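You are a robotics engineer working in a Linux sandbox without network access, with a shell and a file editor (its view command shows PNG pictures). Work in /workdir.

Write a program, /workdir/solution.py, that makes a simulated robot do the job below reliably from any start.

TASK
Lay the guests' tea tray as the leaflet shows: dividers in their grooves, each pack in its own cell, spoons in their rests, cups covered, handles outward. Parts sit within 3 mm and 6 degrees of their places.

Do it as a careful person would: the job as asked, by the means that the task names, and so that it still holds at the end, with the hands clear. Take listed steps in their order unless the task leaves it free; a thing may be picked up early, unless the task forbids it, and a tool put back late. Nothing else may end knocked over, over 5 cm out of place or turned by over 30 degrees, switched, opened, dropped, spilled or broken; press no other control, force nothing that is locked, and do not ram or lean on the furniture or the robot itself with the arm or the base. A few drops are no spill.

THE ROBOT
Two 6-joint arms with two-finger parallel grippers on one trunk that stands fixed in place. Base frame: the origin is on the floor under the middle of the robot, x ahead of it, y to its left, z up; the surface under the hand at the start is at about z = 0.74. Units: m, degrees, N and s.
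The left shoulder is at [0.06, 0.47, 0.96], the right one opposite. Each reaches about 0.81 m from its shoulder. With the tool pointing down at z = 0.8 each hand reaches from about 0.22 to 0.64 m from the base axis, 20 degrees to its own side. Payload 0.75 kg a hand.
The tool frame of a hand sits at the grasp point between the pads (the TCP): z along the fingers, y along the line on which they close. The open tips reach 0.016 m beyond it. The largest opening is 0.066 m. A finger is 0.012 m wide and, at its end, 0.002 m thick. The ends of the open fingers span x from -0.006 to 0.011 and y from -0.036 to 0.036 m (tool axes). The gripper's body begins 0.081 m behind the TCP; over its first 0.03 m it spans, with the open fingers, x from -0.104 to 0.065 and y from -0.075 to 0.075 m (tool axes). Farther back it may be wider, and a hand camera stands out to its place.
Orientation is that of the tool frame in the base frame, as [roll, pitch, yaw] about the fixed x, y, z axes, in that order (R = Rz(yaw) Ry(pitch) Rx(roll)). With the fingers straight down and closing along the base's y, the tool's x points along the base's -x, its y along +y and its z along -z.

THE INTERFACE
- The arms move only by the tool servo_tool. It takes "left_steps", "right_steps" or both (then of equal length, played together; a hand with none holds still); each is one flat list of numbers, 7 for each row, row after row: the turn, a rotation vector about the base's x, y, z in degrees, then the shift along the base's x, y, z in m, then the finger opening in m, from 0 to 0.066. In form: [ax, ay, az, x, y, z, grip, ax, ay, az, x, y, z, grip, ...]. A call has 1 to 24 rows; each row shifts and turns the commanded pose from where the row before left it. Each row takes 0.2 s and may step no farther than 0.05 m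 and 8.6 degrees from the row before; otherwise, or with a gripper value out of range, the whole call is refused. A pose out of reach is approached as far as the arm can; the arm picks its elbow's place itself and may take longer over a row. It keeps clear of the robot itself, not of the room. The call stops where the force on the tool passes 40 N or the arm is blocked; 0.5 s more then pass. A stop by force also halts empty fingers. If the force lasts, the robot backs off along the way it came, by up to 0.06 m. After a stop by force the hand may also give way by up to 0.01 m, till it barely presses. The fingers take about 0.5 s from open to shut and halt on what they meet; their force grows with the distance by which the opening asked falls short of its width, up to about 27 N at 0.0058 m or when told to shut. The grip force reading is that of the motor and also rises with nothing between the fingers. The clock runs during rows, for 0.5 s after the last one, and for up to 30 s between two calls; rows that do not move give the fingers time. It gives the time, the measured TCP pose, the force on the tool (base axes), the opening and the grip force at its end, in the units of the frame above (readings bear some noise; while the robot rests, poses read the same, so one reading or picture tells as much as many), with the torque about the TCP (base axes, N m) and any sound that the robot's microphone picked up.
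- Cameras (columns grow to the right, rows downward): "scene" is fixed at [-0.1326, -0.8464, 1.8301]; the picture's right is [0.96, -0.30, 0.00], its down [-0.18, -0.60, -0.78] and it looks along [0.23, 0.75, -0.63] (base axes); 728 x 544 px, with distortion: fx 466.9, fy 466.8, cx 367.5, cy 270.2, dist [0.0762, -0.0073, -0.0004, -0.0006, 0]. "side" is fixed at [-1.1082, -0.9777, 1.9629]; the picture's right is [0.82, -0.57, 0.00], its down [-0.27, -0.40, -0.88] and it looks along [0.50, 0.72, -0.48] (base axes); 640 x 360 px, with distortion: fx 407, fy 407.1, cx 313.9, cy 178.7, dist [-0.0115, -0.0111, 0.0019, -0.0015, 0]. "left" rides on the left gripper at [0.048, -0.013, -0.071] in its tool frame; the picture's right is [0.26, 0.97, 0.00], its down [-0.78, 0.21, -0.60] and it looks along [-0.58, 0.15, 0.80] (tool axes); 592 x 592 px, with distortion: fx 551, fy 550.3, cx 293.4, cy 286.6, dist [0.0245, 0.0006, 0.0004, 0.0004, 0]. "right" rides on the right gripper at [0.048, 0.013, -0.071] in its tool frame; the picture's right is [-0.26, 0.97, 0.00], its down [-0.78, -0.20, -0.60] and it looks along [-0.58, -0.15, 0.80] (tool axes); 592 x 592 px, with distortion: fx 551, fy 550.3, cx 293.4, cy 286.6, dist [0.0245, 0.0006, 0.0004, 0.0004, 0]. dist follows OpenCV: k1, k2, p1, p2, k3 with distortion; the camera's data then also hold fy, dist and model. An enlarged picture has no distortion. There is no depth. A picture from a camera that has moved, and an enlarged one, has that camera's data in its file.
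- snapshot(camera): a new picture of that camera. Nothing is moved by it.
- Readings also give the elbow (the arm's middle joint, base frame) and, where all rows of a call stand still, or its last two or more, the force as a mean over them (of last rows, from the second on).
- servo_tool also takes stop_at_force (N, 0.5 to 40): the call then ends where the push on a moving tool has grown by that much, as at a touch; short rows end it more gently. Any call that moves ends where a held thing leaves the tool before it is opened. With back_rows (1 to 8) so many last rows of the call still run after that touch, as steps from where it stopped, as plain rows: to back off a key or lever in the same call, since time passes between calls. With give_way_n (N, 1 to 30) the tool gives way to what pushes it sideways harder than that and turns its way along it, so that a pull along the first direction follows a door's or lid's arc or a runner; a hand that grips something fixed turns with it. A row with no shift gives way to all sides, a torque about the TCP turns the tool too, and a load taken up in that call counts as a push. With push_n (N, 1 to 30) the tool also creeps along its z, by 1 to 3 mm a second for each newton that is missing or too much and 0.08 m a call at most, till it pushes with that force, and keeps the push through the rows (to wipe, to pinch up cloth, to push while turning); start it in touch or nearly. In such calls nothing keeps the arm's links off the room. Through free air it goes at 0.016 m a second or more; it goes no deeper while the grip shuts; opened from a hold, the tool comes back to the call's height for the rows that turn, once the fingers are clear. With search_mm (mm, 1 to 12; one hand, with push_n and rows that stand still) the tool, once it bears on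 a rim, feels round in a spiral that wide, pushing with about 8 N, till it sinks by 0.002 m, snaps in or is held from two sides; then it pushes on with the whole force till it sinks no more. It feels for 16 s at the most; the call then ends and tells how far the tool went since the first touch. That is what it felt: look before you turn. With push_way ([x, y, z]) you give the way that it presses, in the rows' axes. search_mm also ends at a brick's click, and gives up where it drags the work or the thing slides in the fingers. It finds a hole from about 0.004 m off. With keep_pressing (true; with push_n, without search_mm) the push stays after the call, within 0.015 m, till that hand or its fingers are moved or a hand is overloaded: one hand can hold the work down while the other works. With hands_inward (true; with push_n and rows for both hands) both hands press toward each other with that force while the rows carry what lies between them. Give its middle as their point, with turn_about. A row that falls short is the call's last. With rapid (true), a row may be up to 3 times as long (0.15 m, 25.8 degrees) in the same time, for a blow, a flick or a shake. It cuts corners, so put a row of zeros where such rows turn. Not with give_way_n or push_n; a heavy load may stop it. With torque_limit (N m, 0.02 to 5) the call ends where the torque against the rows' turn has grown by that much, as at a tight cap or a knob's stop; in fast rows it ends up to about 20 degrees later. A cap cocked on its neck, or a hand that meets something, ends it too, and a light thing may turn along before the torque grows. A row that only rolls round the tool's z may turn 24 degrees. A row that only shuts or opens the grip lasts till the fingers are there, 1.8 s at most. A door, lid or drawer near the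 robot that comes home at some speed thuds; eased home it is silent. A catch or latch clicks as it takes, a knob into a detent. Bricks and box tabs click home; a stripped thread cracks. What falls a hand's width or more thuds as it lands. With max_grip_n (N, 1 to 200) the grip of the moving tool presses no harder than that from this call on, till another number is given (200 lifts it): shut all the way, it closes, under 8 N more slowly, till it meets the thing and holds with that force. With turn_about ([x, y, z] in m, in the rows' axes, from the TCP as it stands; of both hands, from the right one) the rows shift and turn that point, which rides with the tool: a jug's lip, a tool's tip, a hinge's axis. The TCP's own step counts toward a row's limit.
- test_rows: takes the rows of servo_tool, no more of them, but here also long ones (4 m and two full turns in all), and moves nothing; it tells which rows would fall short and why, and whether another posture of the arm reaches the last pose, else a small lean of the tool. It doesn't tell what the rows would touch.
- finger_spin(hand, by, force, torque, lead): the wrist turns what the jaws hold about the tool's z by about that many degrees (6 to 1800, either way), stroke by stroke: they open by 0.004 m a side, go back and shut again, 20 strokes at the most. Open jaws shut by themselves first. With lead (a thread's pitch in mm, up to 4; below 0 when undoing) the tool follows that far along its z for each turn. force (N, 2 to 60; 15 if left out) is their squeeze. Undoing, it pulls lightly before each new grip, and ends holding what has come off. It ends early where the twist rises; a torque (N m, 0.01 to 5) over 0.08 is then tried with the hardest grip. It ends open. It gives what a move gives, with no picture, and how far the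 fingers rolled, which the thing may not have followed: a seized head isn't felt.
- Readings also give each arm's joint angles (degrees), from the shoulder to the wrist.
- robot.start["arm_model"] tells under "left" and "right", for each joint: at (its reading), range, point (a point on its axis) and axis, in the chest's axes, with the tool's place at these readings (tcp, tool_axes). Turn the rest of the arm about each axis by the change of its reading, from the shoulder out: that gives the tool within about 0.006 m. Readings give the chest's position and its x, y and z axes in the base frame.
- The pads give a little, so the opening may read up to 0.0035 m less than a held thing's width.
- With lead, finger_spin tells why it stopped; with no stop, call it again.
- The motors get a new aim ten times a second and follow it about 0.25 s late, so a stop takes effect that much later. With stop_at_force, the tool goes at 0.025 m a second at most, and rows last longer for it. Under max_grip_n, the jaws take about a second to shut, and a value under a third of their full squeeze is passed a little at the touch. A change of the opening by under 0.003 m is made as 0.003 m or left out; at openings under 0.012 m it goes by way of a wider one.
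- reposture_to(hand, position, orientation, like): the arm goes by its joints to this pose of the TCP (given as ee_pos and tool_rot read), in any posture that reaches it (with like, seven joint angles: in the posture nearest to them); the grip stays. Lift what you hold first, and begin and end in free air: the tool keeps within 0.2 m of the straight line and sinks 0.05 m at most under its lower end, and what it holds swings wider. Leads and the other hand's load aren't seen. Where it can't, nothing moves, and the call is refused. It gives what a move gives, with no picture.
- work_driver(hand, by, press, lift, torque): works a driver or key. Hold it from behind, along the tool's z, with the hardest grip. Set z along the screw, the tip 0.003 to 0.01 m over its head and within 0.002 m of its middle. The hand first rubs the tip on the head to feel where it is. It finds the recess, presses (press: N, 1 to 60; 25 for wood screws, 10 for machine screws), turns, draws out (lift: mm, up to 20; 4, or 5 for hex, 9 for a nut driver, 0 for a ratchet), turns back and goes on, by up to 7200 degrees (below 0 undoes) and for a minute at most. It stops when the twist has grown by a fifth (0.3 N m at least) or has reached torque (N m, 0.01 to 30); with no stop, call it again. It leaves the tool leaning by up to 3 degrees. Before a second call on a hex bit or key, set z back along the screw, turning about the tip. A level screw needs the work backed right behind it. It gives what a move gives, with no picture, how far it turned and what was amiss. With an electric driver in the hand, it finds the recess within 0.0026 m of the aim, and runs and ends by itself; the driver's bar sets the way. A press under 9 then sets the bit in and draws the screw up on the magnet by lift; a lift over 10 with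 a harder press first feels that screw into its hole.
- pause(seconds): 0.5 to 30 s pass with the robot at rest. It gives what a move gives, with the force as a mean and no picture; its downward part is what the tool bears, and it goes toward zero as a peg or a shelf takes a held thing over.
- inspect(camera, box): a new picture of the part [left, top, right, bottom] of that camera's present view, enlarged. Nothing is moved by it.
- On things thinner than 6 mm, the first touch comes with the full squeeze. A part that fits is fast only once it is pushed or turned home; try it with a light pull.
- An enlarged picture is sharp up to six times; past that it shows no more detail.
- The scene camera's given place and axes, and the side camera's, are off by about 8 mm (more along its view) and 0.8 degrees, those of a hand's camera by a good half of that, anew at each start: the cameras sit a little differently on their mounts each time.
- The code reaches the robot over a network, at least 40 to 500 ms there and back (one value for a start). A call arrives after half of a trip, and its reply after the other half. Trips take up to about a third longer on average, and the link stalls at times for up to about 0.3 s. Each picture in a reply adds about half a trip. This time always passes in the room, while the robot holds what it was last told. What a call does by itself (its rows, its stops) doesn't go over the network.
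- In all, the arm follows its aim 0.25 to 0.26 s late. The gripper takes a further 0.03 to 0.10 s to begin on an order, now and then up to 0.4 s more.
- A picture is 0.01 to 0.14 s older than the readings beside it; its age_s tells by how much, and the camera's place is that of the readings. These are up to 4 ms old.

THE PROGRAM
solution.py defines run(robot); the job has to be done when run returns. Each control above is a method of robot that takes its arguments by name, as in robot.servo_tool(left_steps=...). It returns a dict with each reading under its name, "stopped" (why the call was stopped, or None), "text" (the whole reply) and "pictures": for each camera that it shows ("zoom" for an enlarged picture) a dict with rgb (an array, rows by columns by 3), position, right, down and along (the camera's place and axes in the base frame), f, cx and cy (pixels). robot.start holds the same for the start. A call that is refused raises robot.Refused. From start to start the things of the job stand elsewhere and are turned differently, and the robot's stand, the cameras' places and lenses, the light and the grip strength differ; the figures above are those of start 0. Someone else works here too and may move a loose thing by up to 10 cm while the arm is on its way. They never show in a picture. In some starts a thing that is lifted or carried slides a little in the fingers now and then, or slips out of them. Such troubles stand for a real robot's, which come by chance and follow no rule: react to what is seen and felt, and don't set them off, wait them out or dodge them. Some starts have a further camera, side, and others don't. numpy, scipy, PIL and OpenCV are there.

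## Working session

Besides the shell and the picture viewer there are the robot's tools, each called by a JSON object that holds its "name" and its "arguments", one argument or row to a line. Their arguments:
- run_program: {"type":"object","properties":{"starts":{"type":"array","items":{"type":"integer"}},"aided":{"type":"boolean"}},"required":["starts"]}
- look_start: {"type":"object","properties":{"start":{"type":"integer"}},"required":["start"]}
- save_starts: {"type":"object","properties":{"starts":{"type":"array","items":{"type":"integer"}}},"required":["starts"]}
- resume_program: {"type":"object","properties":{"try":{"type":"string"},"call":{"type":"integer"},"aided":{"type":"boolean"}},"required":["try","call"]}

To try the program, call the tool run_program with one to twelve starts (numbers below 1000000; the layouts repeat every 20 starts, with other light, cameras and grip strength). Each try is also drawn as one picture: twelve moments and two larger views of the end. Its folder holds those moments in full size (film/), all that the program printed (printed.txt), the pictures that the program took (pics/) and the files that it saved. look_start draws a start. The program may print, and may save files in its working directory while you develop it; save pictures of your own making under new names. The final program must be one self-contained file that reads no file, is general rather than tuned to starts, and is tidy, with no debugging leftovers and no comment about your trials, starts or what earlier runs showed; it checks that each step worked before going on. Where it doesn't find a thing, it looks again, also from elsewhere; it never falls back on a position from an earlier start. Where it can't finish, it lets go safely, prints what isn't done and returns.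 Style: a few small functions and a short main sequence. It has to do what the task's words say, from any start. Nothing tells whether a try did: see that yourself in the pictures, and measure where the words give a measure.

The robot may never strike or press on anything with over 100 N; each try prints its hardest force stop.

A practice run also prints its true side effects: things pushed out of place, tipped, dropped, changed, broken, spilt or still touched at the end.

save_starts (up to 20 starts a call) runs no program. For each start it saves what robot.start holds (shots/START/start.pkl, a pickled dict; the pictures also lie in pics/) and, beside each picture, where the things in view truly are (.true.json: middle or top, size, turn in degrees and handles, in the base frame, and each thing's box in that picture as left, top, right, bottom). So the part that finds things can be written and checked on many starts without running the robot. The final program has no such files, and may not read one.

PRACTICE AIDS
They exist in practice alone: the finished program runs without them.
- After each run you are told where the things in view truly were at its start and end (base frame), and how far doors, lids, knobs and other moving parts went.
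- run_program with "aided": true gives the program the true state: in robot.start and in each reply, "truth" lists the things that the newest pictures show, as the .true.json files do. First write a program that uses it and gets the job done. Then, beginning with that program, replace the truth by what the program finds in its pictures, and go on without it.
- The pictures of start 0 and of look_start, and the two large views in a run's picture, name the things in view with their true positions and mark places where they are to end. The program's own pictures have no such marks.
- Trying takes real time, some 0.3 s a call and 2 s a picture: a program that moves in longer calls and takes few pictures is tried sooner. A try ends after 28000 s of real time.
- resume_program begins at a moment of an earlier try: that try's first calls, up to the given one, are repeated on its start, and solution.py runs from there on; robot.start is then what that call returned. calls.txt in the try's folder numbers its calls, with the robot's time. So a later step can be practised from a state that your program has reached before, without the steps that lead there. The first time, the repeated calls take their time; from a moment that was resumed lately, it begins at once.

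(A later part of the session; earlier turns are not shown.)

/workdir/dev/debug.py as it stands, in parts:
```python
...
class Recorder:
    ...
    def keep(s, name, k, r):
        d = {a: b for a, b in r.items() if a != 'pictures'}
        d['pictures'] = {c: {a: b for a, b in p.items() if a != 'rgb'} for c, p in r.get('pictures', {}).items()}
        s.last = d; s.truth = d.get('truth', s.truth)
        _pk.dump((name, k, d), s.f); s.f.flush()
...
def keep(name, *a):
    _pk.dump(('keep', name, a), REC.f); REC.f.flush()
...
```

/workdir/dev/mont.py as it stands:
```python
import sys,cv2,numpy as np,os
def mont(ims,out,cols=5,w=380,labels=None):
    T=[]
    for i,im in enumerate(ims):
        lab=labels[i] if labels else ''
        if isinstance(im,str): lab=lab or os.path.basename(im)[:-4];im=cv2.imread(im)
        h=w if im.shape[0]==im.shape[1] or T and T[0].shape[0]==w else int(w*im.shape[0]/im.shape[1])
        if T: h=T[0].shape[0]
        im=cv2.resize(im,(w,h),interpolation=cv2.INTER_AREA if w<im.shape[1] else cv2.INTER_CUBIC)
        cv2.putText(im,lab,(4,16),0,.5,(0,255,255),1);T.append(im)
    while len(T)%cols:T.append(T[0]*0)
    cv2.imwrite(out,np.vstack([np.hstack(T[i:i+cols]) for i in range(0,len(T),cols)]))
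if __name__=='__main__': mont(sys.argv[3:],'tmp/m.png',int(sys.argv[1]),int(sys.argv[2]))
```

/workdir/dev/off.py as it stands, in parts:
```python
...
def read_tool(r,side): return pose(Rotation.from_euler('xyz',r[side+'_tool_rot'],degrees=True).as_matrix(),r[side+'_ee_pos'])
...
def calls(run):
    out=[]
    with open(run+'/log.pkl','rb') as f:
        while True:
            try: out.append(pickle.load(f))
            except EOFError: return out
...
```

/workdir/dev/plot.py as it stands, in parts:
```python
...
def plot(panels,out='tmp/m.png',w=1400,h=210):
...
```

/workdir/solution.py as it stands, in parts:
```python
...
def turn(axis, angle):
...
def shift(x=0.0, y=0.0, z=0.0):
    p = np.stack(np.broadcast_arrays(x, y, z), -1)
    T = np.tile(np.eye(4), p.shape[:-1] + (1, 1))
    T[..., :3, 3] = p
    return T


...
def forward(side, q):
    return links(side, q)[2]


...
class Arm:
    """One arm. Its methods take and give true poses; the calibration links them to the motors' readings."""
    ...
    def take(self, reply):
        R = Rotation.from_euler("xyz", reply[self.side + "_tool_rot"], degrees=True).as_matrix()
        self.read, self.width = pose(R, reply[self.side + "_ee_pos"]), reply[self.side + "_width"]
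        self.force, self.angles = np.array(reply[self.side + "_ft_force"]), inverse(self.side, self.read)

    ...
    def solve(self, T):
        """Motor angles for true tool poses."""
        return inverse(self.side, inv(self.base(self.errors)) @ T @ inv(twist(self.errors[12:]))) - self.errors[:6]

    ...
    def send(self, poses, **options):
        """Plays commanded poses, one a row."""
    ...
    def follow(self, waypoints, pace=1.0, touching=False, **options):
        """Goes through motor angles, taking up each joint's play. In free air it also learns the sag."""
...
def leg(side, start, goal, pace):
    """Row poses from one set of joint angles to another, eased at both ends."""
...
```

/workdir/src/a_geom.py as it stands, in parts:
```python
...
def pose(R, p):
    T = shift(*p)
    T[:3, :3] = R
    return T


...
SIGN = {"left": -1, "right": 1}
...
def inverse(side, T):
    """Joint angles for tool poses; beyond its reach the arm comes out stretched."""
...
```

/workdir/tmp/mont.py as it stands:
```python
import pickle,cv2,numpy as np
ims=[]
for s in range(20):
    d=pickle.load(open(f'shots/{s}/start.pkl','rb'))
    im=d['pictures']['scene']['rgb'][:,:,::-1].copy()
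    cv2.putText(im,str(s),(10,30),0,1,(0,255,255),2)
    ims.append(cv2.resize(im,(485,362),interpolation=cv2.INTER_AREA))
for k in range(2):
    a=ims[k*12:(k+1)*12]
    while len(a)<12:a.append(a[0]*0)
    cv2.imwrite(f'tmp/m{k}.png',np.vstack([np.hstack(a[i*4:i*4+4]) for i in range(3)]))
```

```bash
cd /workdir && sed -n 1,200p runs/015_start17/notes.txt | cut -c1-130 | sed -n 14,110p; cat dev/off.py | head -40
```

```text
   0 #61   confirm 0.67 mm[-0.2 0.2 0.2] deg[-0.2 0.1 -0.2]
 136 #62    settle 0 1.27 [-0.17 -0.11 -0.24  0.26  0.31 -0.26]
 138 #63    settle 1 0.53 [ 0.06 -0.09  0.24 -0.16 -0.52  0.12]
   0 #64   confirm 0.59 mm[0.2 -0.2 -0.2] deg[-0.0 0.2 -0.1]
 140 #65    settle 0 2.33 [ 0.21 -0.2   0.1   0.05  0.28  0.06]
 141 #66    settle 1 2.71 [-0.31  0.15 -0.33  0.06  0.18 -0.63]
 142 #67    settle 2 0.86 [ 0.04 -0.06  0.13  0.05 -0.02  0.27]
 143 #68   gripped 56.20 mm[0.3 1.0 -0.2] deg[-0.2 -0.1 -0.4]
   0 #71   held 0.54 mm[-0.5 0.7 0.8] deg[0.7 -0.7 0.1]
   0 #71   tray 0.75 mm[-0.2 -0.0 -0.0] deg[-0.0 0.0 0.0]
 151 #72    settle 0 5.96 [-0.41 -0.78  1.3  -0.08 -0.02 -0.05]
 152 #73    settle 1 6.01 [ 0.35  0.4  -1.2   0.34  0.4   0.71]
 153 #74    settle 2 4.40 [-0.3   0.29  0.07 -0.12 -0.54 -0.64]
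 155 #75    settle 3 3.01 [ 0.26  0.06 -0.29  0.01  0.35  0.6 ]
 156 #76    settle 4 1.98 [-0.25 -0.29  0.51  0.22 -0.47 -0.62]
 157 #77    lower 25.00 mm[-0.3 1.1 28.4] deg[0.1 -0.5 0.2] [ 1.2 -2.2  1.4]
 157 #77   lowered to 28.41 mm[-0.3 1.1 28.4] deg[0.1 -0.5 0.2]
   0 #79   held 0.57 mm[-0.0 0.1 0.1] deg[0.4 -0.1 0.1]
   0 #79   tray 0.76 mm[0.4 -0.1 0.1] deg[0.0 -0.0 0.0]
 160 #80    settle 0 9.30 [-0.03 -0.93 -0.73  0.35 -0.29 -0.2 ]
 162 #81    settle 1 6.53 [-0.02  0.43 -0.18 -0.53  1.16  0.58]
 163 #82    settle 2 1.62 [-0.07 -0.02  0.59  0.25 -0.83 -0.32]
 164 #83    settle 3 3.98 [ 0.23 -0.01 -1.57 -0.29  1.2   0.29]
 165 #84    settle 4 2.01 [-0.03 -0.26  0.68  0.39 -0.79 -0.48]
 167 #85    lower 25.00 mm[1.2 -1.1 29.3] deg[-0.1 -0.5 -0.0] [ 3.8 -3.1 12.1]
 167 #85   lowered to 29.26 mm[1.2 -1.1 29.3] deg[-0.1 -0.5 -0.0]
   0 #87   held 0.57 mm[-0.9 -0.5 0.4] deg[-0.4 1.3 0.2]
   0 #87   tray 0.76 mm[-0.2 -0.2 0.0] deg[0.0 -0.0 -0.0]
 170 #88    settle 0 2.10 [ 0.1   0.6  -0.71  0.15  0.39 -0.4 ]
 171 #89    settle 1 2.09 [-0.12 -0.74  1.32 -0.15 -0.95 -0.01]
 172 #90    settle 2 2.43 [ 0.09 -0.28  0.08  0.15  0.38  0.6 ]
 174 #91    settle 3 2.25 [ 0.01  0.26 -0.51 -0.07 -0.11 -0.35]
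 175 #92    settle 4 3.65 [-0.06  0.23  0.34  0.14  0.23 -0.14]
 176 #93    lower 25.00 mm[2.2 0.7 28.7] deg[0.2 -0.5 0.2] [ 1.8 -1.5  6.7]
 176 #93   lowered to 28.71 mm[2.2 0.7 28.7] deg[0.2 -0.5 0.2]
   0 #95   held 0.54 mm[-1.7 -0.1 0.2] deg[-0.1 2.2 0.0]
   0 #95   tray 0.75 mm[0.1 0.2 0.1] deg[0.0 -0.0 -0.0]
 180 #96    settle 0 1.20 [ 0.12 -0.09  0.2  -0.04 -0.13 -0.41]
 181 #97    settle 1 1.07 [ 0.02 -0.33  0.68  0.2  -0.48  0.07]
 182 #98    settle 2 2.31 [-0.04 -0.28  0.43 -0.34 -0.04 -0.29]
 183 #99    settle 3 2.71 [ 0.09 -0.26  0.1   0.3  -0.15  0.3 ]
 184 #100    settle 4 3.54 [-0.15  0.07 -0.48 -0.4   0.34 -0.38]
 186 #101    lower 25.00 mm[-0.5 0.5 25.3] deg[-0.1 -0.3 0.2] [ 2.8 -1.2  2.3]
 187 #102    lower 17.00 mm[-0.5 0.5 17.1] deg[0.1 -0.4 0.3] [ 1.7 -1.4  1.3]
 188 #103    lower 9.00 mm[-0.6 0.4 9.1] deg[-0.1 -0.4 0.2] [-1.1  1.6  2.5]
 190 #104    lower -2.00 mm[-0.6 0.5 0.0] deg[0.0 -0.5 0.1] [ 1.9 -0.1  5.7]
 190 #104   lowered to 0.02 mm[-0.6 0.5 0.0] deg[0.0 -0.5 0.1]
   0 #107   tray 0.76 mm[-0.1 0.1 -0.0] deg[-0.0 0.0 -0.0]
   0 #107   confirm 0.69 mm[-0.3 -0.4 -0.0] deg[-0.1 -0.4 0.0]
   0 #107   off 0.52 0.37
   0 #107 CARRY divider left 1.32 final [0.48 0.36] [0.49 0.08] lean [0.37 0.  ] 56.50
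   0 #109   confirm 0.66 mm[-0.4 -1.1 -0.4] deg[-0.1 -0.0 -0.3]
 198 #110    settle 0 3.93 [ 0.2  -0.2   0.58  0.34 -0.13 -0.06]
 199 #111    settle 1 2.53 [-0.17  0.1  -0.03 -0.25  0.34  0.26]
 201 #112    settle 2 3.22 [ 0.21  0.08 -0.18  0.18 -0.32 -0.33]
   0 #113   confirm 0.60 mm[0.2 0.2 -0.0] deg[-0.0 -0.1 0.1]
 203 #114    settle 0 1.95 [-0.04 -0.13  0.48 -0.21 -0.36  0.08]
 204 #115    settle 1 0.95 [-0.06  0.23 -0.25  0.25  0.53 -0.22]
 205 #116   gripped 55.80 mm[-0.2 0.7 0.8] deg[0.4 0.1 0.0]
   0 #119   held 0.59 mm[-0.1 0.3 0.7] deg[0.3 -0.3 -0.1]
   0 #119   tray 0.69 mm[0.1 -0.2 0.1] deg[0.0 0.0 0.0]
 213 #120    settle 0 0.94 [-0.08 -0.    0.15  0.36 -0.28 -0.22]
 214 #121    settle 1 2.24 [-0.03  0.41 -0.48 -0.19  0.62  0.34]
 215 #122    settle 2 2.42 [ 0.06  0.14  0.52  0.22 -0.52  0.02]
 216 #123    settle 3 2.65 [-0.18 -0.21 -0.18 -0.08  0.29 -0.72]
 218 #124    settle 4 3.09 [ 0.11 -0.03 -0.1   0.29 -0.27  0.49]
 219 #125    lower 25.00 mm[1.8 -0.9 29.6] deg[0.1 -0.3 0.2] [ 3.7 -3.  12.1]
 219 #125   lowered to 29.57 mm[1.8 -0.9 29.6] deg[0.1 -0.3 0.2]
   0 #127   held 0.59 mm[-0.1 -0.1 0.3] deg[0.1 -0.1 -0.0]
   0 #127   tray 0.70 mm[0.1 -0.1 0.1] deg[0.0 -0.0 0.0]
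 222 #128    settle 0 2.79 [ 0.09 -0.49  0.07  0.07 -0.12  0.29]
 223 #129    settle 1 1.85 [-0.08  0.05 -0.14 -0.14  0.37 -0.24]
 225 #130    settle 2 2.72 [ 0.12 -0.07  0.36  0.3  -0.2   0.37]
 226 #131    settle 3 0.80 [ 0.02 -0.02 -0.04 -0.21  0.11 -0.14]
 227 #132    settle 4 0.91 [-0.1   0.22 -0.05  0.29 -0.06 -0.13]
 228 #133    lower 25.00 mm[1.9 1.6 30.0] deg[0.2 -0.5 0.3] [ 3.3 -2.6  9.3]
 228 #133   lowered to 29.98 mm[1.9 1.6 30.0] deg[0.2 -0.5 0.3]
   0 #135   held 0.60 mm[-0.0 -0.0 0.0] deg[-0.0 0.1 0.0]
   0 #135   tray 0.70 mm[-0.3 0.1 0.1] deg[0.0 0.0 -0.0]
 232 #136    settle 0 1.72 [ 0.07 -0.55  1.23  0.12 -0.75 -0.34]
 233 #137    settle 1 2.79 [-0.1  -0.24  0.02 -0.22  0.47  0.4 ]
 234 #138    settle 2 2.36 [-0.04 -0.04 -0.26  0.33 -0.13 -0.23]
 235 #139    settle 3 3.55 [ 0.01  0.15  0.52 -0.08  0.03 -0.14]
 236 #140    settle 4 4.80 [ 0.07  0.04 -1.22  0.26  0.5   0.44]
 238 #141    lower 25.00 mm[1.7 0.0 29.7] deg[0.6 -0.7 0.0] [ 2.8 -2.3 13.4]
 238 #141   lowered to 29.68 mm[1.7 0.0 29.7] deg[0.6 -0.7 0.0]
   0 #143   held 0.59 mm[-0.7 -0.4 0.4] deg[-0.3 0.9 0.2]
   0 #143   tray 0.71 mm[0.4 -0.1 0.0] deg[0.0 0.0 -0.0]
 241 #144    settle 0 2.76 [ 0.02  0.04 -0.97  0.21  0.7  -0.23]
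 242 #145    settle 1 1.85 [-0.03 -0.11  0.31 -0.27 -0.52  0.31]
 244 #146    settle 2 1.23 [-0.1  -0.14  0.21  0.22  0.13 -0.21]
 245 #147    settle 3 1.79 [ 0.02 -0.14 -0.15 -0.06 -0.09 -0.04]
 246 #148    settle 4 2.32 [ 0.11 -0.14  0.46 -0.13  0.07  0.04]
 247 #149    lower 25.00 mm[1.1 -2.2 29.6] deg[-0.4 -0.1 0.3] [-7.7  7.   9.5]
 247 #149   lowered to 29.65 mm[1.1 -2.2 29.6] deg[-0.4 -0.1 0.3]
   0 #153   tray 0.76 mm[-0.9 -0.8 -0.1] deg[0.0 0.0 0.1]
   0 #153   confirm 0.70 mm[0.5 0.2 -0.3] deg[-0.1 -0.1 0.1]
"""offline helpers on top of src/*"""
import sys,os,glob,json,pickle,time
sys.path.insert(0,'/workdir/dev')
from mont import mont
def src(*names):
    for n in names: exec(compile(open(n).read(),n,'exec'),globals())
src(*sorted(glob.glob('/workdir/src/[a-z]_*.py')))
np.set_printoptions(precision=3,suppress=True,linewidth=200)
def read_tool(r,side): return pose(Rotation.from_euler('xyz',r[side+'_tool_rot'],degrees=True).as_matrix(),r[side+'_ee_pos'])
def pic(f):
    c=json.load(open(f[:-3]+'json'));c['rgb']=cv2.imread(f)[...,::-1];return c
def load_old(run):
    L=pickle.load(open(run+'/log.pkl','rb'));S=[l for l in L if l['kind']=='snap']
    fs=[f for f in sorted(glob.glob(run+'/pics/*.png')) if '/000_' not in f];vs=[]
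    for l,f in zip(S,fs):
        v=View(pic(f));v.name=os.path.basename(f)[:-4];v.side=l['side'];v.tool=read_tool(l['arm'],v.side);v.width=l['arm'][v.side+'_width'];v.l=l;vs.append(v)
    return L,vs
def darkmask(vs):
    m=np.percentile([v.rgb.max(2) for v in vs],85,axis=0)<45
    m=cv2.dilate(cv2.morphologyEx(m.astype(np.uint8),cv2.MORPH_CLOSE,np.ones((41,41))),np.ones((13,13)))
    for v in vs: v.blind=m
def draw(v,items,s=1,box=None,gamma=.7,others=()):
    im=(255*(v.rgb[...,::-1]/255)**gamma).astype(np.uint8)
    x0,y0,w=(0,0,im.shape[0]) if box is None else box
    M=np.array([[s,0,-x0*s],[0,s,-y0*s]],float);im=cv2.warpAffine(im,M,(int(w*s*(im.shape[1]/im.shape[0] if box is None else 1)),int(w*s)),flags=cv2.INTER_CUBIC)
    for k,(sh,T) in enumerate(items):
        _,u,n=v.outline(sh,T,others)
        for p in (u-(x0,y0))*s: cv2.circle(im,tuple(np.int32(p*16)),15,[(0,255,255),(255,0,255),(0,0,255),(255,255,0)][k%4],-1,cv2.LINE_AA,4)
    return im
def crop(v,sh,T,size=400,pad=1.25,items=None,**k):
    u=v.project(moved(T,sh.corners));c=(u.min(0)+u.max(0))/2;w=(u.max(0)-u.min(0)).max()*pad
    return cv2.resize(draw(v,[(sh,T)] if items is None else items,size/w,(c[0]-w/2,c[1]-w/2,w),**k),(size,size))

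def calls(run):
    out=[]
    with open(run+'/log.pkl','rb') as f:
        while True:
            try: out.append(pickle.load(f))
            except EOFError: return out
def with_pics(run,i,r):
```

```bash
cd /workdir && cat > dev/s1.py <<'EOF'
import sys; sys.path.insert(0,'/workdir/dev')
from off import *
def servo_log(run):
    L=calls(run); st=L[0][2]; aim={s:read_tool(st,s) for s in SIGN}; out=[]; n=0
    for name,k,r in L[1:]:
        if name=='keep': continue
        n+=1
        if 'refused' in r: continue
        e={'n':n,'name':name,'t':r.get('time_s'),'k':k,'r':r}
        if name=='servo_tool':
            for s in SIGN:
                if s+'_steps' in k:
                    rows=np.reshape(k[s+'_steps'],(-1,7)); path=[inverse(s,aim[s])]
                    for w in rows:
                        aim[s]=pose(Rotation.from_rotvec(w[:3],degrees=True).as_matrix()@aim[s][:3,:3],aim[s][:3,3]+w[3:6]); path.append(inverse(s,aim[s]))
                    e.update(side=s,path=np.array(path),q=inverse(s,read_tool(r,s)),qj=np.array(r[s+'_joint angles']),f=np.array(r[s+'_ft_force']),aim=aim[s],read=read_tool(r,s))
                    if r['stopped']: aim[s]=read_tool(r,s)
        out.append(e)
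    return out
if __name__=='__main__':
    S=servo_log(sys.argv[1]); a,b=int(sys.argv[2]),int(sys.argv[3]); prev=None
    np.set_printoptions(precision=2,formatter={'float':lambda x:'%5.2f'%x})
    for e in S:
        if 'side' in e:
            if a<=e['n']<=b: print(e['n'],'%.1f'%e['t'],len(e['path'])-1,'dA',np.clip(e['path'][-1]-e['path'][0],-9.99,9.99),'dq',np.clip(e['q']-prev['q'],-9.99,9.99),'A-q',e['path'][-1]-e['q'])
            prev=e
        elif a<=e['n']<=b: print(e['n'],e['name'], [k for k in e['r']][:12] if e['n']==a else '')
EOF
python dev/s1.py runs/015_start17 71 104; sed -n 100,104p runs/015_start17/calls.txt | cut -c1-200
```

```text
71 snapshot ['stopped', 'text', 'taken', 'truth', 'pictures']
72 151.0 2 dA [-0.54  2.36  0.04 -0.25  0.92  0.01] dq [-0.55 -0.01  1.31 -0.31  0.33 -0.03] A-q [ 0.33 -0.74  1.40 -1.04 -1.96  0.24]
73 152.2 2 dA [ 0.79  0.74 -2.03  0.71 -0.04  0.66] dq [ 0.76  1.18 -2.50  0.42  0.41  0.76] A-q [ 0.36 -1.18  1.87 -0.74 -2.42  0.15]
74 153.4 2 dA [-0.76 -2.00  1.99 -0.92 -1.00 -1.31] dq [-0.66 -0.10  1.27 -0.46 -0.94 -1.36] A-q [ 0.26 -3.08  2.59 -1.20 -2.48  0.20]
75 154.6 2 dA [ 0.70 -0.35 -0.77  0.76  1.06  1.26] dq [ 0.56 -0.23 -0.37  0.14  0.89  1.24] A-q [ 0.40 -3.19  2.19 -0.58 -2.31  0.22]
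76 155.8 2 dA [-0.64 -0.02  0.99 -0.06 -0.89 -1.20] dq [-0.50 -0.36  0.80  0.21 -0.82 -1.22] A-q [ 0.26 -2.86  2.38 -0.86 -2.38  0.24]
77 157.2 3 dA [ 0.25  2.06  0.89 -0.21 -1.13  0.50] dq [ 0.06 -0.24  1.65  0.05 -1.57  0.40] A-q [ 0.46 -0.56  1.62 -1.12 -1.94  0.34]
78 158.5 3 dA [ 0.38 -0.26 -5.06 -0.61  5.13  1.04] dq [ 0.19  0.40 -3.32 -0.47  4.12  0.90] A-q [ 0.64 -1.21 -0.12 -1.26 -0.93  0.48]
79 snapshot 
80 160.2 2 dA [-0.46  1.05 -0.62  1.04 -1.49 -1.29] dq [-0.10  0.23 -1.57  0.78 -1.01 -0.88] A-q [ 0.28 -0.38  0.82 -1.00 -1.40  0.07]
81 161.7 3 dA [ 0.04  1.02  1.34 -0.96  1.02  0.81] dq [ 0.01  1.36  0.55 -0.88  1.45  0.78] A-q [ 0.30 -0.72  1.62 -1.08 -1.83  0.10]
82 162.8 2 dA [ 0.02 -2.05  0.22  1.14 -1.78 -1.19] dq [-0.04 -0.45  0.77  0.78 -1.99 -0.90] A-q [ 0.36 -2.33  1.06 -0.72 -1.63 -0.19]
83 164.0 2 dA [ 0.48  0.05 -1.48 -0.89  1.48  0.91] dq [ 0.29  0.01 -2.17 -0.54  2.03  0.61] A-q [ 0.55 -2.28  1.76 -1.07 -2.18  0.11]
84 165.2 2 dA [-0.63  0.01  2.38  0.93 -1.81 -0.92] dq [-0.26 -0.25  2.25  0.68 -1.99 -0.77] A-q [ 0.17 -2.02  1.89 -0.83 -2.00 -0.04]
85 166.6 3 dA [ 0.02  2.00  0.76 -0.34 -0.79  0.32] dq [ 0.01 -0.21  1.20  0.06 -0.83  0.23] A-q [ 0.19  0.19  1.45 -1.23 -1.95  0.05]
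86 168.1 3 dA [ 0.02  0.05 -5.67 -0.73  5.41  1.14] dq [-0.04  1.00 -5.17 -0.59  5.11  0.79] A-q [ 0.25 -0.76  0.95 -1.38 -1.66  0.40]
87 snapshot 
88 169.9 3 dA [-0.18 -4.44  8.83  1.45 -7.58 -1.99] dq [-0.08 -2.34  7.53  1.01 -6.76 -1.80] A-q [ 0.15 -2.86  2.25 -0.93 -2.48  0.21]
89 171.1 2 dA [-0.09 -0.58  0.68 -0.76 -0.36  1.01] dq [-0.22 -1.34  2.03 -0.30 -1.34  0.38] A-q [ 0.28 -2.10  0.89 -1.39 -1.51  0.84]
90 172.4 2 dA [ 0.52  2.34 -2.13  0.74  1.54  0.03] dq [ 0.21  0.46 -1.25  0.30  1.32  0.61] A-q [ 0.59 -0.21  0.01 -0.95 -1.29  0.25]
91 173.6 2 dA [-0.50  0.26 -0.04 -0.72 -1.01 -1.24] dq [-0.08  0.54 -0.59 -0.21 -0.49 -0.95] A-q [ 0.16 -0.50  0.57 -1.46 -1.81 -0.05]
92 174.7 2 dA [ 0.00 -1.95  1.48  0.65  0.57  0.98] dq [-0.07 -0.03  0.85  0.21  0.33  0.21] A-q [ 0.23 -2.41  1.20 -1.02 -1.57  0.72]
93 176.1 3 dA [ 0.07  1.79  0.56 -0.14 -2.08 -0.57] dq [ 0.07 -0.21  0.69  0.13 -1.80  0.17] A-q [ 0.23 -0.41  1.07 -1.28 -1.85 -0.03]
94 177.6 3 dA [-0.00 -2.41 -4.00 -0.69  4.50  1.04] dq [-0.08  0.16 -4.58 -0.66  4.65  0.83] A-q [ 0.31 -2.98  1.65 -1.31 -2.01  0.19]
95 snapshot 
96 179.6 3 dA [-0.44 -2.54  9.24  2.65 -7.66 -2.64] dq [-0.33 -2.63  8.65  2.06 -7.20 -2.51] A-q [ 0.21 -2.90  2.24 -0.72 -2.46  0.06]
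97 180.8 2 dA [-0.11  1.65 -0.92  0.02  0.66  1.05] dq [-0.10 -0.24  0.48  0.24 -0.35  0.47] A-q [ 0.20 -1.01  0.85 -0.94 -1.46  0.64]
98 182.0 2 dA [-0.01  0.33 -0.68 -0.85  0.49 -0.64] dq [-0.06  0.05 -0.25 -0.53  0.43 -0.36] A-q [ 0.26 -0.73  0.42 -1.25 -1.41  0.35]
99 183.2 2 dA [ 0.44  0.20 -0.28  0.96 -0.09  0.85] dq [ 0.13  0.01 -0.33  0.64 -0.11  0.59] A-q [ 0.56 -0.54  0.47 -0.93 -1.39  0.61]
100 184.4 2 dA [-0.47  0.24 -0.07 -0.96  0.13 -0.87] dq [-0.24  0.33 -0.58 -0.71  0.49 -0.67] A-q [ 0.33 -0.63  0.99 -1.19 -1.75  0.41]
101 185.7 3 dA [ 0.17  0.35  2.21  1.01 -2.29  0.22] dq [-0.02  0.03  2.01  0.75 -2.11  0.05] A-q [ 0.53 -0.31  1.19 -0.93 -1.93  0.58]
102 187.1 3 dA [-0.01  0.44  0.68  0.07 -1.10 -0.24] dq [ 0.00  0.20  1.22  0.06 -1.57 -0.12] A-q [ 0.52 -0.07  0.65 -0.93 -1.46  0.46]
103 188.5 3 dA [ 0.00  0.48  0.59  0.05 -1.07 -0.12] dq [-0.03  0.60  0.35  0.13 -0.85 -0.26] A-q [ 0.55 -0.19  0.88 -1.01 -1.67  0.61]
104 189.9 3 dA [-0.00  0.73  0.71  0.09 -1.42 -0.21] dq [-0.01  0.42  0.95  0.10 -1.48 -0.33] A-q [ 0.56  0.12  0.64 -1.02 -1.62  0.73]
100 184.4 s servo_tool
101 185.7 s servo_tool
102 187.1 s servo_tool
103 188.5 s servo_tool
104 189.9 s servo_tool
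```

```bash
cd /workdir && cat dev/e2.py dev/e3.py; ls runs; python - <<'EOF'
import sys; sys.path.insert(0,'/workdir/dev')
from s1 import *
S=servo_log('runs/015_start17')
for e in S:
    if e['n'] in (74,75,76): print(e['n'],e['q'],e['qj'],np.reshape(e['k']['left_steps'],(-1,7))[:,:6],e['r']['text'][:900] if e['n']==75 else '')
EOF
```

```text
def run(robot):
    A={s:Arm(robot,s) for s in SG};keep('start',robot.start);L,R=A['left'],A['right']
    R.go([.3,-.4,1.05],down())
    L.go([.45,.2,.9],down())
    for st,rows,n,k in ((.0001,1,25,{}),(.0002,1,25,{}),(.0004,1,20,{}),(.001,1,20,{}),(.0001,10,20,{}),(.001,1,20,dict(stop_at_force=20)),(0,1,15,{})):
        for i in range(n):
            L.rows([[0,0,0,-st*.57,-st*.82,0,.066]]*rows,**k)
    dump()
def run(robot):
    A={s:Arm(robot,s) for s in SG};keep('start',robot.start);L,R=A['left'],A['right']
    R.go([.3,-.4,1.05],down())
    def show(t):
        r=L.r=robot.pause(seconds=.5);print(t,L.p,r['left_ee_pos'],r['left_tool_rot'],r['left_width'],r['left_ft_force'],r['left_ft_torque'])
        r=L.snap();print('   ',truth(r,'tea tray'))
    L.g=.04
    L.go([.425,.2,.9],down(90))
    L.go([.425,.2,.79],step=.02,stop_at_force=10);show('down')
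    L.grip(0);show('grip')
    for i in range(3):
        r=L.go(L.p+[.03,0,0],step=.005);print(r['stopped'],r['left_ft_force']);show('push')
    for a in (75,60,50):
        r=L.go(L.p+[0,-.025,0],down(a),step=.003);print(r['stopped'],r['left_ft_torque']);show('turn')
    for i in range(2):
        L.go(L.p+[0,0,.012],step=.003);show('lift')
    L.go(L.p-[0,0,.024],step=.003);L.grip(.04);L.go(L.p+[0,0,.15]);show('up')
    dump()
002_start0
003_start0
004_start6
005_start5
006_start6
007_start6
008_start6
009_start6
010_start1
010_start3
010_start4
010_start9
011_start6
012_start6
013_start0
013_start1
013_start10
013_start11
013_start13
013_start15
013_start18
013_start2
013_start3
013_start4
013_start5
013_start7
014_start17
015_start17
74 [ 41.578  61.101  31.282   9.235  83.749 -44.833] [ 41.6  61.2   0.   31.2   9.3  83.8 -44.9] [[-0.5   -1.5   -0.1    0.006  0.003  0.013]
 [ 0.5   -0.1   -0.3    0.002  0.005 -0.003]] 
75 [ 42.138  60.872  30.915   9.371  84.642 -43.594] [ 42.1  61.1   0.   30.5   9.4  84.9 -43.6] [[-0.6    0.4    0.1   -0.004 -0.005  0.005]
 [ 0.     0.3    0.3   -0.004 -0.002  0.003]] time_s: 154.6
left_ee_pos: [0.4859, 0.041, 0.8476]
left_tool_rot: [-175.6, 9.0, 95.2]
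left_ft_force: [2.8, -2.6, -2.5]
left_ft_torque: [-0.02, -0.05, -0.01]
left_width: 0.0562
left_grip_force: 25.7
left_joint angles: [42.1, 61.1, 0.0, 30.5, 9.4, 84.9, -43.6]
left_elbow: [0.276, 0.274, 1.0529]
right_ee_pos: [0.2424, -0.4463, 1.0864]
right_tool_rot: [176.8, -0.2, 178.7]
right_ft_force: [1.7, 0.1, 0.5]
right_ft_torque: [-0.03, -0.03, 0.0]
right_width: 0.0655
right_grip_force: 0.2
right_joint angles: [3.9, -33.1, 0.0, 115.1, 3.2, 98.0, 5.6]
right_elbow: [-0.054, -0.4779, 1.244]
left joints allow a turn about the tool's z of: [130.0, -210.0]
chest position: [0.0001, 0.0, 0.9598]
chest axes: [[1.0, 0.0, 0.0], [0.0, 1.0, 0.0], [0.0, 0.0, 1.0]]
76 [ 41.635  60.515  31.715   9.583  83.819 -44.81 ] [ 41.6  60.7   0.   31.5   9.5  83.9 -44.8] [[ 0.1    0.    -0.1    0.003  0.004 -0.004]
 [-0.    -0.2   -0.3    0.002  0.002 -0.001]] 
```

```bash
cd /workdir && cat > dev/e6.py <<'EOF'

def run(robot):
    L, R = Arm(robot, 'left'), Arm(robot, 'right')
    R.follow([R.solve(shift(0.25, -0.45, 1.08) @ turn("y", 180))])
    def sync(T):
        rot = Rotation.from_matrix(T[:3, :3]).as_euler('xyz', degrees=True).round(1); p = T[:3, 3].round(4)
        q = inverse('left', T)
        r = robot.reposture_to(hand='left', position=p.tolist(), orientation=rot.tolist(), like=[q[0], q[1], 0, *q[2:]])
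        L.take(r); L.aim = pose(Rotation.from_euler('xyz', rot, degrees=True).as_matrix(), p); keep('aim', L.aim)
        for s in (0.5, 0.5, 2, 5): L.take(robot.pause(seconds=s))
    for P in ((0.40, 0.20, 0.95), (0.47, 0.08, 0.90)):
        T = shift(*P) @ turn('z', -90) @ turn('y', 180)
        sync(T); q0 = inverse('left', L.aim)
        for j, st in ((1, 0.25), (2, 0.2), (4, 0.15), (0, 0.1), (3, 0.15), (5, 0.15))[:6 if P[0] < 0.45 else 3]:
            keep('stair', j)
            for k in [*range(1, 9), *range(7, -9, -1), *range(-7, 1)]:
                q = q0.copy(); q[j] += k * st
                L.send([forward('left', q)])
        keep('steps')
        for d in (3, 0, -3, 0):
            L.send([forward('left', q0 + d * np.array([1, 1, -1, 1, 1, 1]))] if abs(d) < 0 else leg('left', inverse('left', L.aim), q0 + d * np.array([1, -1, 1, 1, 1, 1]), 0.5))
            for s in (0.5, 0.5, 0.5, 2, 5): L.take(robot.pause(seconds=s))
        rng = np.random.default_rng(0)
        for mode in range(3):
            keep('dither', mode)
            for i in range(10):
                q = q0 + rng.uniform(-1, 1, 6)
                n, per = ((1, 2), (12, 4), (12, 2))[mode]
                amp = np.array([0.6, 2.2, 1.6, 1, 1, 1]) * (mode > 0)
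                L.send([forward('left', q + amp * (1 - (k + 1) / n) * np.cos(2 * np.pi * k / per)) for k in range(n)])
                L.take(robot.pause(seconds=0.5))
EOF
cat src/[a-d]_*.py dev/e6.py dev/debug.py > solution.py; echo ok
```

```text
ok
```

{"name": "run_program", "arguments": {
  "starts": [17,6]
}}

```text
start 17: the program ran to its end; ended at 331 s after 265 calls; force stops 0; side effects: none; picture: runs/016_start17/film.png
truly, at the start (base frame, m): tea tray middle [0.454, 0.024, 0.765], turned -89.0 degrees; divider middle [0.471, 0.438, 0.772], turned -90.0 degrees; divider middle [0.471, 0.363, 0.772], turned -90.0 degrees; divider middle [0.471, 0.288, 0.772], turned -90.0 degrees; green tea pack middle [0.576, 0.331, 0.781], turned -90.0 degrees; breakfast tea pack middle [0.576, 0.459, 0.781], turned -90.0 degrees; coffee pack middle [0.576, 0.267, 0.781], turned -90.0 degrees; sugar pack middle [0.576, 0.395, 0.781], turned -90.0 degrees; tea cup middle [0.583, -0.298, 0.781], turned 31.0 degrees; cup cover middle [0.469, -0.382, 0.762], turned -93.0 degrees; milk portion middle [0.368, 0.432, 0.762], turned 98.0 degrees; coffee spoon middle [0.389, -0.217, 0.761], turned -93.0 degrees; tea cup middle [0.564, -0.43, 0.781], turned -145.0 degrees; cup cover middle [0.325, -0.341, 0.762], turned -72.0 degrees; milk portion middle [0.344, 0.355, 0.762], turned 149.0 degrees; coffee spoon middle [0.385, -0.272, 0.761], turned -93.0 degrees
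truly, at the end (base frame, m): tea tray middle [0.454, 0.024, 0.765], turned -89.0 degrees; divider middle [0.471, 0.438, 0.772], turned -90.0 degrees; divider middle [0.471, 0.363, 0.772], turned -90.0 degrees; divider middle [0.471, 0.288, 0.772], turned -90.0 degrees; green tea pack middle [0.576, 0.331, 0.781], turned -90.0 degrees; breakfast tea pack middle [0.576, 0.459, 0.781], turned -90.0 degrees; coffee pack middle [0.576, 0.267, 0.781], turned -90.0 degrees; sugar pack middle [0.576, 0.395, 0.781], turned -90.0 degrees; tea cup middle [0.583, -0.298, 0.781], turned 31.0 degrees; cup cover middle [0.469, -0.382, 0.762], turned -93.0 degrees; milk portion middle [0.368, 0.432, 0.762], turned 98.0 degrees; coffee spoon middle [0.389, -0.217, 0.761], turned -93.0 degrees; tea cup middle [0.564, -0.43, 0.781], turned -145.0 degrees; cup cover middle [0.325, -0.341, 0.762], turned -72.0 degrees; milk portion middle [0.344, 0.355, 0.762], turned 149.0 degrees; coffee spoon middle [0.385, -0.272, 0.761], turned -93.0 degrees
CRASH Refused: row 2 steps farther than a row can; nothing moved
cpu 1 s, 92 MB

start 6: the program ran to its end; ended at 309 s after 265 calls; force stops 0; side effects: none; picture: runs/016_start6/film.png
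truly, at the start (base frame, m): tea tray middle [0.378, 0.139, 0.765], turned -90.0 degrees; divider middle [0.423, 0.532, 0.772], turned -93.0 degrees; divider middle [0.418, 0.458, 0.772], turned -93.0 degrees; divider middle [0.414, 0.383, 0.772], turned -93.0 degrees; green tea pack middle [0.551, 0.417, 0.781], turned -9.0 degrees; breakfast tea pack middle [0.529, 0.547, 0.781], turned -93.0 degrees; coffee pack middle [0.574, 0.34, 0.779], turned 108.0 degrees; sugar pack middle [0.525, 0.483, 0.781], turned -93.0 degrees; tea cup middle [0.565, -0.121, 0.781], turned -99.0 degrees; cup cover middle [0.43, -0.287, 0.762], turned 82.0 degrees; coffee spoon middle [0.345, -0.098, 0.761], turned -97.0 degrees; tea cup middle [0.527, -0.261, 0.781], turned 4.0 degrees; cup cover middle [0.317, -0.305, 0.762], turned 40.0 degrees; milk portion middle [0.295, 0.407, 0.762], turned -5.0 degrees; coffee spoon middle [0.339, -0.153, 0.761], turned -97.0 degrees; sealed water bottle middle [0.443, -0.161, 0.819], turned -97.0 degrees
truly, at the end (base frame, m): tea tray middle [0.378, 0.139, 0.765], turned -90.0 degrees; divider middle [0.423, 0.532, 0.772], turned -93.0 degrees; divider middle [0.418, 0.458, 0.772], turned -93.0 degrees; divider middle [0.414, 0.383, 0.772], turned -93.0 degrees; green tea pack middle [0.551, 0.417, 0.781], turned -9.0 degrees; breakfast tea pack middle [0.529, 0.547, 0.781], turned -93.0 degrees; coffee pack middle [0.574, 0.34, 0.779], turned 108.0 degrees; sugar pack middle [0.525, 0.483, 0.781], turned -93.0 degrees; tea cup middle [0.565, -0.121, 0.781], turned -99.0 degrees; cup cover middle [0.43, -0.287, 0.762], turned 82.0 degrees; milk portion middle [0.31, 0.561, 0.762], turned 111.0 degrees; coffee spoon middle [0.345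, -0.098, 0.761], turned -97.0 degrees; tea cup middle [0.527, -0.261, 0.781], turned 4.0 degrees; cup cover middle [0.317, -0.305, 0.762], turned 40.0 degrees; milk portion middle [0.295, 0.407, 0.762], turned -5.0 degrees; coffee spoon middle [0.339, -0.153, 0.761], turned -97.0 degrees
CRASH Refused: row 2 steps farther than a row can; nothing moved
cpu 1 s, 92 MB
```

```bash
cd /workdir && cat > dev/s1.py <<'EOF'
import sys; sys.path.insert(0,'/workdir/dev')
from off import *
def servo_log(run):
    L=calls(run); st=L[0][2]; aim={s:read_tool(st,s) for s in SIGN}; out=[]; n=0; tag=None; side='left'
    for name,k,r in L[1:]:
        if name=='keep':
            if k=='aim': aim['left']=r[0]
            else: tag=(k,)+tuple(x for x in r if np.isscalar(x))
            continue
        n+=1
        if 'refused' in r: continue
        e={'n':n,'name':name,'t':r.get('time_s'),'k':k,'r':r,'tag':tag}
        if name=='reposture_to':
            side=k['hand']; aim[side]=pose(Rotation.from_euler('xyz',k['orientation'],degrees=True).as_matrix(),k['position'])
        if name in('servo_tool','pause','reposture_to'):
            if name=='servo_tool': side='left' if 'left_steps' in k else 'right'
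            s=side
            rows=np.reshape(k.get(s+'_steps',[]),(-1,7)); path=[inverse(s,aim[s])]
            for w in rows:
                aim[s]=pose(Rotation.from_rotvec(w[:3],degrees=True).as_matrix()@aim[s][:3,:3],aim[s][:3,3]+w[3:6]); path.append(inverse(s,aim[s]))
            e.update(side=s,path=np.array(path),q=inverse(s,read_tool(r,s)),qj=np.delete(r[s+'_joint angles'],2),f=np.array(r[s+'_ft_force']),aim=aim[s],read=read_tool(r,s))
            if r['stopped']: aim[s]=read_tool(r,s)
        out.append(e)
    return out
np.set_printoptions(precision=2,formatter={'float':lambda x:'%5.2f'%x})
if __name__=='__main__':
    S=servo_log(sys.argv[1]); a,b=int(sys.argv[2]),int(sys.argv[3]); prev=None
    for e in S:
        if 'side' in e:
            if a<=e['n']<=b and prev: print(e['n'],'%.1f'%e['t'],len(e['path'])-1,'dA',np.clip(e['path'][-1]-e['path'][0],-9.99,9.99),'A-q',e['path'][-1]-e['qj'])
            prev=e
EOF
cat > dev/s2.py <<'EOF'
import sys; sys.path.insert(0,'/workdir/dev')
from s1 import *
import plot
print(open('/workdir/dev/plot.py').read())
EOF
python dev/s2.py; python dev/s1.py runs/016_start17 2 7;  python dev/s1.py runs/016_start17 199 244; python -c "import matplotlib"
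```

```text
import cv2,numpy as np
def plot(panels,out='tmp/m.png',w=1400,h=210):
    ims=[]
    for name,ys in panels:
        im=np.full((h,w,3),255,np.uint8);lo=min(np.min(y) for y in ys);hi=max(np.max(y) for y in ys)+1e-9
        st=10**np.floor(np.log10((hi-lo)/2));st*=5 if (hi-lo)/st>12 else 1
        for g in np.arange(np.ceil(lo/st),hi/st)*st:
            v=int((hi-g)/(hi-lo)*(h-20)+10);cv2.line(im,(0,v),(w,v),(220,220,220));cv2.putText(im,f'{g:.3g}',(0,v),0,.4,(0,0,0))
        for y,c in zip(ys,[(255,0,0),(0,0,255),(0,150,0),(0,0,0)]):
            P=np.c_[np.linspace(40,w-5,len(y)),(hi-np.array(y))/(hi-lo)*(h-20)+10].astype(np.int32)
            cv2.polylines(im,[P],False,c)
            for p in P: cv2.circle(im,tuple(p),2,c,-1)
        cv2.putText(im,name,(60,15),0,.5,(0,0,0));ims.append(im)
    cv2.imwrite(out,np.vstack(ims))

2 4.7 0 dA [ 0.00  0.00  0.00  0.00  0.00  0.00] A-q [-0.05 -0.33  0.24 -0.00 -0.31 -0.25]
3 6.0 0 dA [ 0.00  0.00  0.00  0.00  0.00  0.00] A-q [-0.05 -0.43  0.14 -0.00 -0.31 -0.25]
4 7.2 0 dA [ 0.00  0.00  0.00  0.00  0.00  0.00] A-q [-0.05 -0.43  0.14 -0.00 -0.31 -0.25]
5 10.0 0 dA [ 0.00  0.00  0.00  0.00  0.00  0.00] A-q [-0.05 -0.43  0.04 -0.00 -0.31 -0.25]
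6 15.8 0 dA [ 0.00  0.00  0.00  0.00  0.00  0.00] A-q [-0.05 -0.53  0.04 -0.00 -0.21 -0.25]
7 16.7 1 dA [ 0.01  0.28 -0.04 -0.03  0.04  0.02] A-q [-0.03 -0.25 -0.30 -0.03  0.13 -0.22]
199 205.1 3 dA [ 2.99 -3.00  3.01  3.01  3.01  2.97] A-q [ 0.15 -1.73  0.45  0.31 -0.20  0.33]
200 206.4 0 dA [ 0.00  0.00  0.00  0.00  0.00  0.00] A-q [ 0.15 -1.73  0.45  0.31 -0.20  0.23]
201 207.6 0 dA [ 0.00  0.00  0.00  0.00  0.00  0.00] A-q [ 0.15 -1.63  0.35  0.31 -0.20  0.23]
202 208.9 0 dA [ 0.00  0.00  0.00  0.00  0.00  0.00] A-q [ 0.15 -1.63  0.35  0.31 -0.30  0.23]
203 211.7 0 dA [ 0.00  0.00  0.00  0.00  0.00  0.00] A-q [ 0.15 -1.53  0.25  0.31 -0.30  0.23]
204 217.4 0 dA [ 0.00  0.00  0.00  0.00  0.00  0.00] A-q [ 0.15 -1.43  0.25  0.21 -0.30  0.23]
205 218.8 3 dA [-2.99  3.00 -3.01 -3.02 -3.01 -2.97] A-q [-0.05 -0.33 -0.66 -0.20 -0.51 -0.34]
206 220.1 0 dA [ 0.00  0.00  0.00  0.00  0.00  0.00] A-q [-0.05 -0.43 -0.46 -0.20 -0.51 -0.24]
207 221.3 0 dA [ 0.00  0.00  0.00  0.00  0.00  0.00] A-q [-0.05 -0.53 -0.36 -0.20 -0.51 -0.24]
208 222.6 0 dA [ 0.00  0.00  0.00  0.00  0.00  0.00] A-q [-0.05 -0.53 -0.36 -0.20 -0.51 -0.24]
209 225.4 0 dA [ 0.00  0.00  0.00  0.00  0.00  0.00] A-q [-0.05 -0.53 -0.26 -0.20 -0.51 -0.24]
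210 231.1 0 dA [ 0.00  0.00  0.00  0.00  0.00  0.00] A-q [-0.05 -0.63 -0.06 -0.20 -0.51 -0.24]
211 232.6 3 dA [-3.00  3.00 -3.00 -2.99 -2.99 -3.04] A-q [ 0.15 -0.33 -0.76 -0.39 -0.50  0.22]
212 233.9 0 dA [ 0.00  0.00  0.00  0.00  0.00  0.00] A-q [ 0.15 -0.33 -0.66 -0.19 -0.50  0.22]
213 235.2 0 dA [ 0.00  0.00  0.00  0.00  0.00  0.00] A-q [ 0.15 -0.33 -0.66 -0.09 -0.50  0.22]
214 236.4 0 dA [ 0.00  0.00  0.00  0.00  0.00  0.00] A-q [ 0.15 -0.33 -0.56 -0.09 -0.50  0.22]
215 239.2 0 dA [ 0.00  0.00  0.00  0.00  0.00  0.00] A-q [ 0.15 -0.43 -0.46 -0.09 -0.40  0.22]
216 245.0 0 dA [ 0.00  0.00  0.00  0.00  0.00  0.00] A-q [ 0.15 -0.43 -0.36 -0.09 -0.40  0.22]
217 246.3 3 dA [ 3.00 -3.00  3.00  2.99  2.99  3.04] A-q [ 0.05 -1.73  0.04  0.30  0.09  0.05]
218 247.6 0 dA [ 0.00  0.00  0.00  0.00  0.00  0.00] A-q [ 0.05 -1.63 -0.06  0.30  0.09  0.05]
219 248.9 0 dA [ 0.00  0.00  0.00  0.00  0.00  0.00] A-q [ 0.05 -1.63 -0.06  0.30 -0.01  0.05]
220 250.1 0 dA [ 0.00  0.00  0.00  0.00  0.00  0.00] A-q [ 0.05 -1.63 -0.06  0.30 -0.01  0.05]
221 252.9 0 dA [ 0.00  0.00  0.00  0.00  0.00  0.00] A-q [-0.05 -1.53 -0.16  0.30 -0.01  0.05]
222 258.7 0 dA [ 0.00  0.00  0.00  0.00  0.00  0.00] A-q [-0.05 -1.43 -0.26  0.30 -0.01  0.05]
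223 259.7 1 dA [ 0.30 -0.46 -0.92 -1.02  0.64  0.85] A-q [ 0.25 -1.59 -0.88 -0.42  0.13  0.31]
224 260.9 0 dA [ 0.00  0.00  0.00  0.00  0.00  0.00] A-q [ 0.25 -1.59 -0.78 -0.12  0.13  0.21]
225 261.9 1 dA [-0.05  0.91  1.03  1.84 -0.04 -1.83] A-q [ 0.10 -0.68 -0.15  0.42  0.09 -0.12]
226 263.2 0 dA [ 0.00  0.00  0.00  0.00  0.00  0.00] A-q [-0.00 -0.68 -0.25  0.32 -0.01 -0.12]
227 264.1 1 dA [ 0.46 -1.40  0.38 -1.43  0.09  1.04] A-q [ 0.05 -1.88  0.13 -0.02 -0.03  0.11]
228 265.4 0 dA [ 0.00  0.00  0.00  0.00  0.00  0.00] A-q [ 0.05 -1.78  0.03 -0.02 -0.13  0.11]
229 266.4 1 dA [-1.11  0.82 -1.48 -0.11 -0.28  0.22] A-q [-0.16 -0.96 -0.55 -0.13 -0.41  0.14]
230 267.7 0 dA [ 0.00  0.00  0.00  0.00  0.00  0.00] A-q [-0.16 -0.96 -0.45 -0.13 -0.41  0.14]
231 268.6 1 dA [ 0.65 -0.07  1.93  1.69  0.04  0.00] A-q [ 0.09 -1.02  0.48  0.16 -0.17  0.14]
232 269.9 0 dA [ 0.00  0.00  0.00  0.00  0.00  0.00] A-q [-0.01 -1.02  0.28  0.06 -0.07  0.14]
233 271.0 1 dA [ 0.14  0.00 -1.71 -0.51 -0.33 -0.63] A-q [ 0.03 -1.02 -0.13  0.05 -0.49 -0.29]
234 272.2 0 dA [ 0.00  0.00  0.00  0.00  0.00  0.00] A-q [ 0.03 -1.02 -0.03  0.05 -0.39 -0.19]
235 273.2 1 dA [-0.39  0.96  1.66 -0.75  0.00  0.01] A-q [-0.17 -0.46  0.42 -0.19 -0.19 -0.18]
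236 274.5 0 dA [ 0.00  0.00  0.00  0.00  0.00  0.00] A-q [-0.17 -0.46  0.42 -0.19 -0.19 -0.18]
237 275.5 1 dA [ 0.20 -1.11 -1.08  1.08 -0.69  0.60] A-q [ 0.04 -1.57 -0.55  0.19 -0.38  0.22]
238 276.7 0 dA [ 0.00  0.00  0.00  0.00  0.00  0.00] A-q [ 0.04 -1.57 -0.45  0.09 -0.38  0.22]
239 277.7 1 dA [-1.02  1.03  0.73 -1.29  1.37 -1.17] A-q [-0.19 -0.54  0.08 -0.20  0.19  0.05]
240 279.0 0 dA [ 0.00  0.00  0.00  0.00  0.00  0.00] A-q [-0.19 -0.64  0.08 -0.10 -0.01  0.05]
241 279.9 1 dA [ 0.51 -1.39 -0.64  1.10 -1.33  0.01] A-q [-0.18 -2.03 -0.66  0.30 -0.33 -0.14]
242 281.2 0 dA [ 0.00  0.00  0.00  0.00  0.00  0.00] A-q [-0.18 -1.93 -0.56  0.30 -0.33 -0.14]
243 284.4 12 dA [ 0.11  0.10 -0.71 -0.37  0.12  1.21] A-q [-0.07 -1.13 -0.48  0.13 -0.11 -0.03]
244 285.7 0 dA [ 0.00  0.00  0.00  0.00  0.00  0.00] A-q [-0.07 -1.13 -0.38  0.13 -0.11 -0.03]Traceback (most recent call last):
  File "<string>", line 1, in <module>
    import matplotlib
ModuleNotFoundError: No module named 'matplotlib'
```

```bash
cd /workdir && cat > dev/s2.py <<'EOF'
import sys; sys.path.insert(0,'/workdir/dev')
from s1 import *
from plot import plot
P=[]
for j in (1,2,4,0,3,5):
    ys=[]
    for run in ('runs/016_start17','runs/016_start6'):
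        S=[e for e in servo_log(run) if e['tag']==('stair',j)]
        A=np.array([e['path'][-1][j] for e in S]); q=np.array([e['q'][j] for e in S])
        ys+=[A-A[-1],q-A[-1]] if not ys else [q-A[-1]]
    P.append(('j%d'%j,ys))
plot(P,w=900,h=170)
S=servo_log('runs/016_start17')
for e in S:
    if e['tag']==('dither',1) and e['name']=='servo_tool': print(e['path'][-1]-e['q'],(e['aim']-e['read'])[:3,3]*1e3)
EOF
rm -f tmp/m.png; python dev/s2.py
```

```text
[-0.07 -1.00 -0.57  0.13 -0.04 -0.10] [ 2.40 -1.80 10.60]
[-0.21 -1.17 -0.42  0.14  0.16 -0.04] [ 2.20 -0.30 10.90]
[-0.01 -0.83 -0.64 -0.10 -0.02 -0.10] [ 3.10 -1.90  9.40]
[ 0.10 -1.12 -0.48  0.03 -0.01  0.08] [ 1.60 -2.40 10.80]
[ 0.03 -0.95 -0.79  0.06  0.27 -0.11] [ 2.40 -2.40 11.10]
[-0.03 -1.08 -0.39  0.03 -0.14  0.03] [ 2.20 -1.60 10.10]
[ 0.10 -1.06 -0.41 -0.02 -0.08 -0.03] [ 1.80 -2.30  9.90]
[ 0.05 -1.01 -0.44 -0.04 -0.11  0.05] [ 2.10 -2.00  9.80]
[-0.05 -1.07 -0.58  0.07  0.04 -0.26] [ 2.60 -1.80 10.90]
[ 0.01 -1.03 -0.29 -0.18  0.11  0.07] [ 1.40 -0.50  9.10]
```

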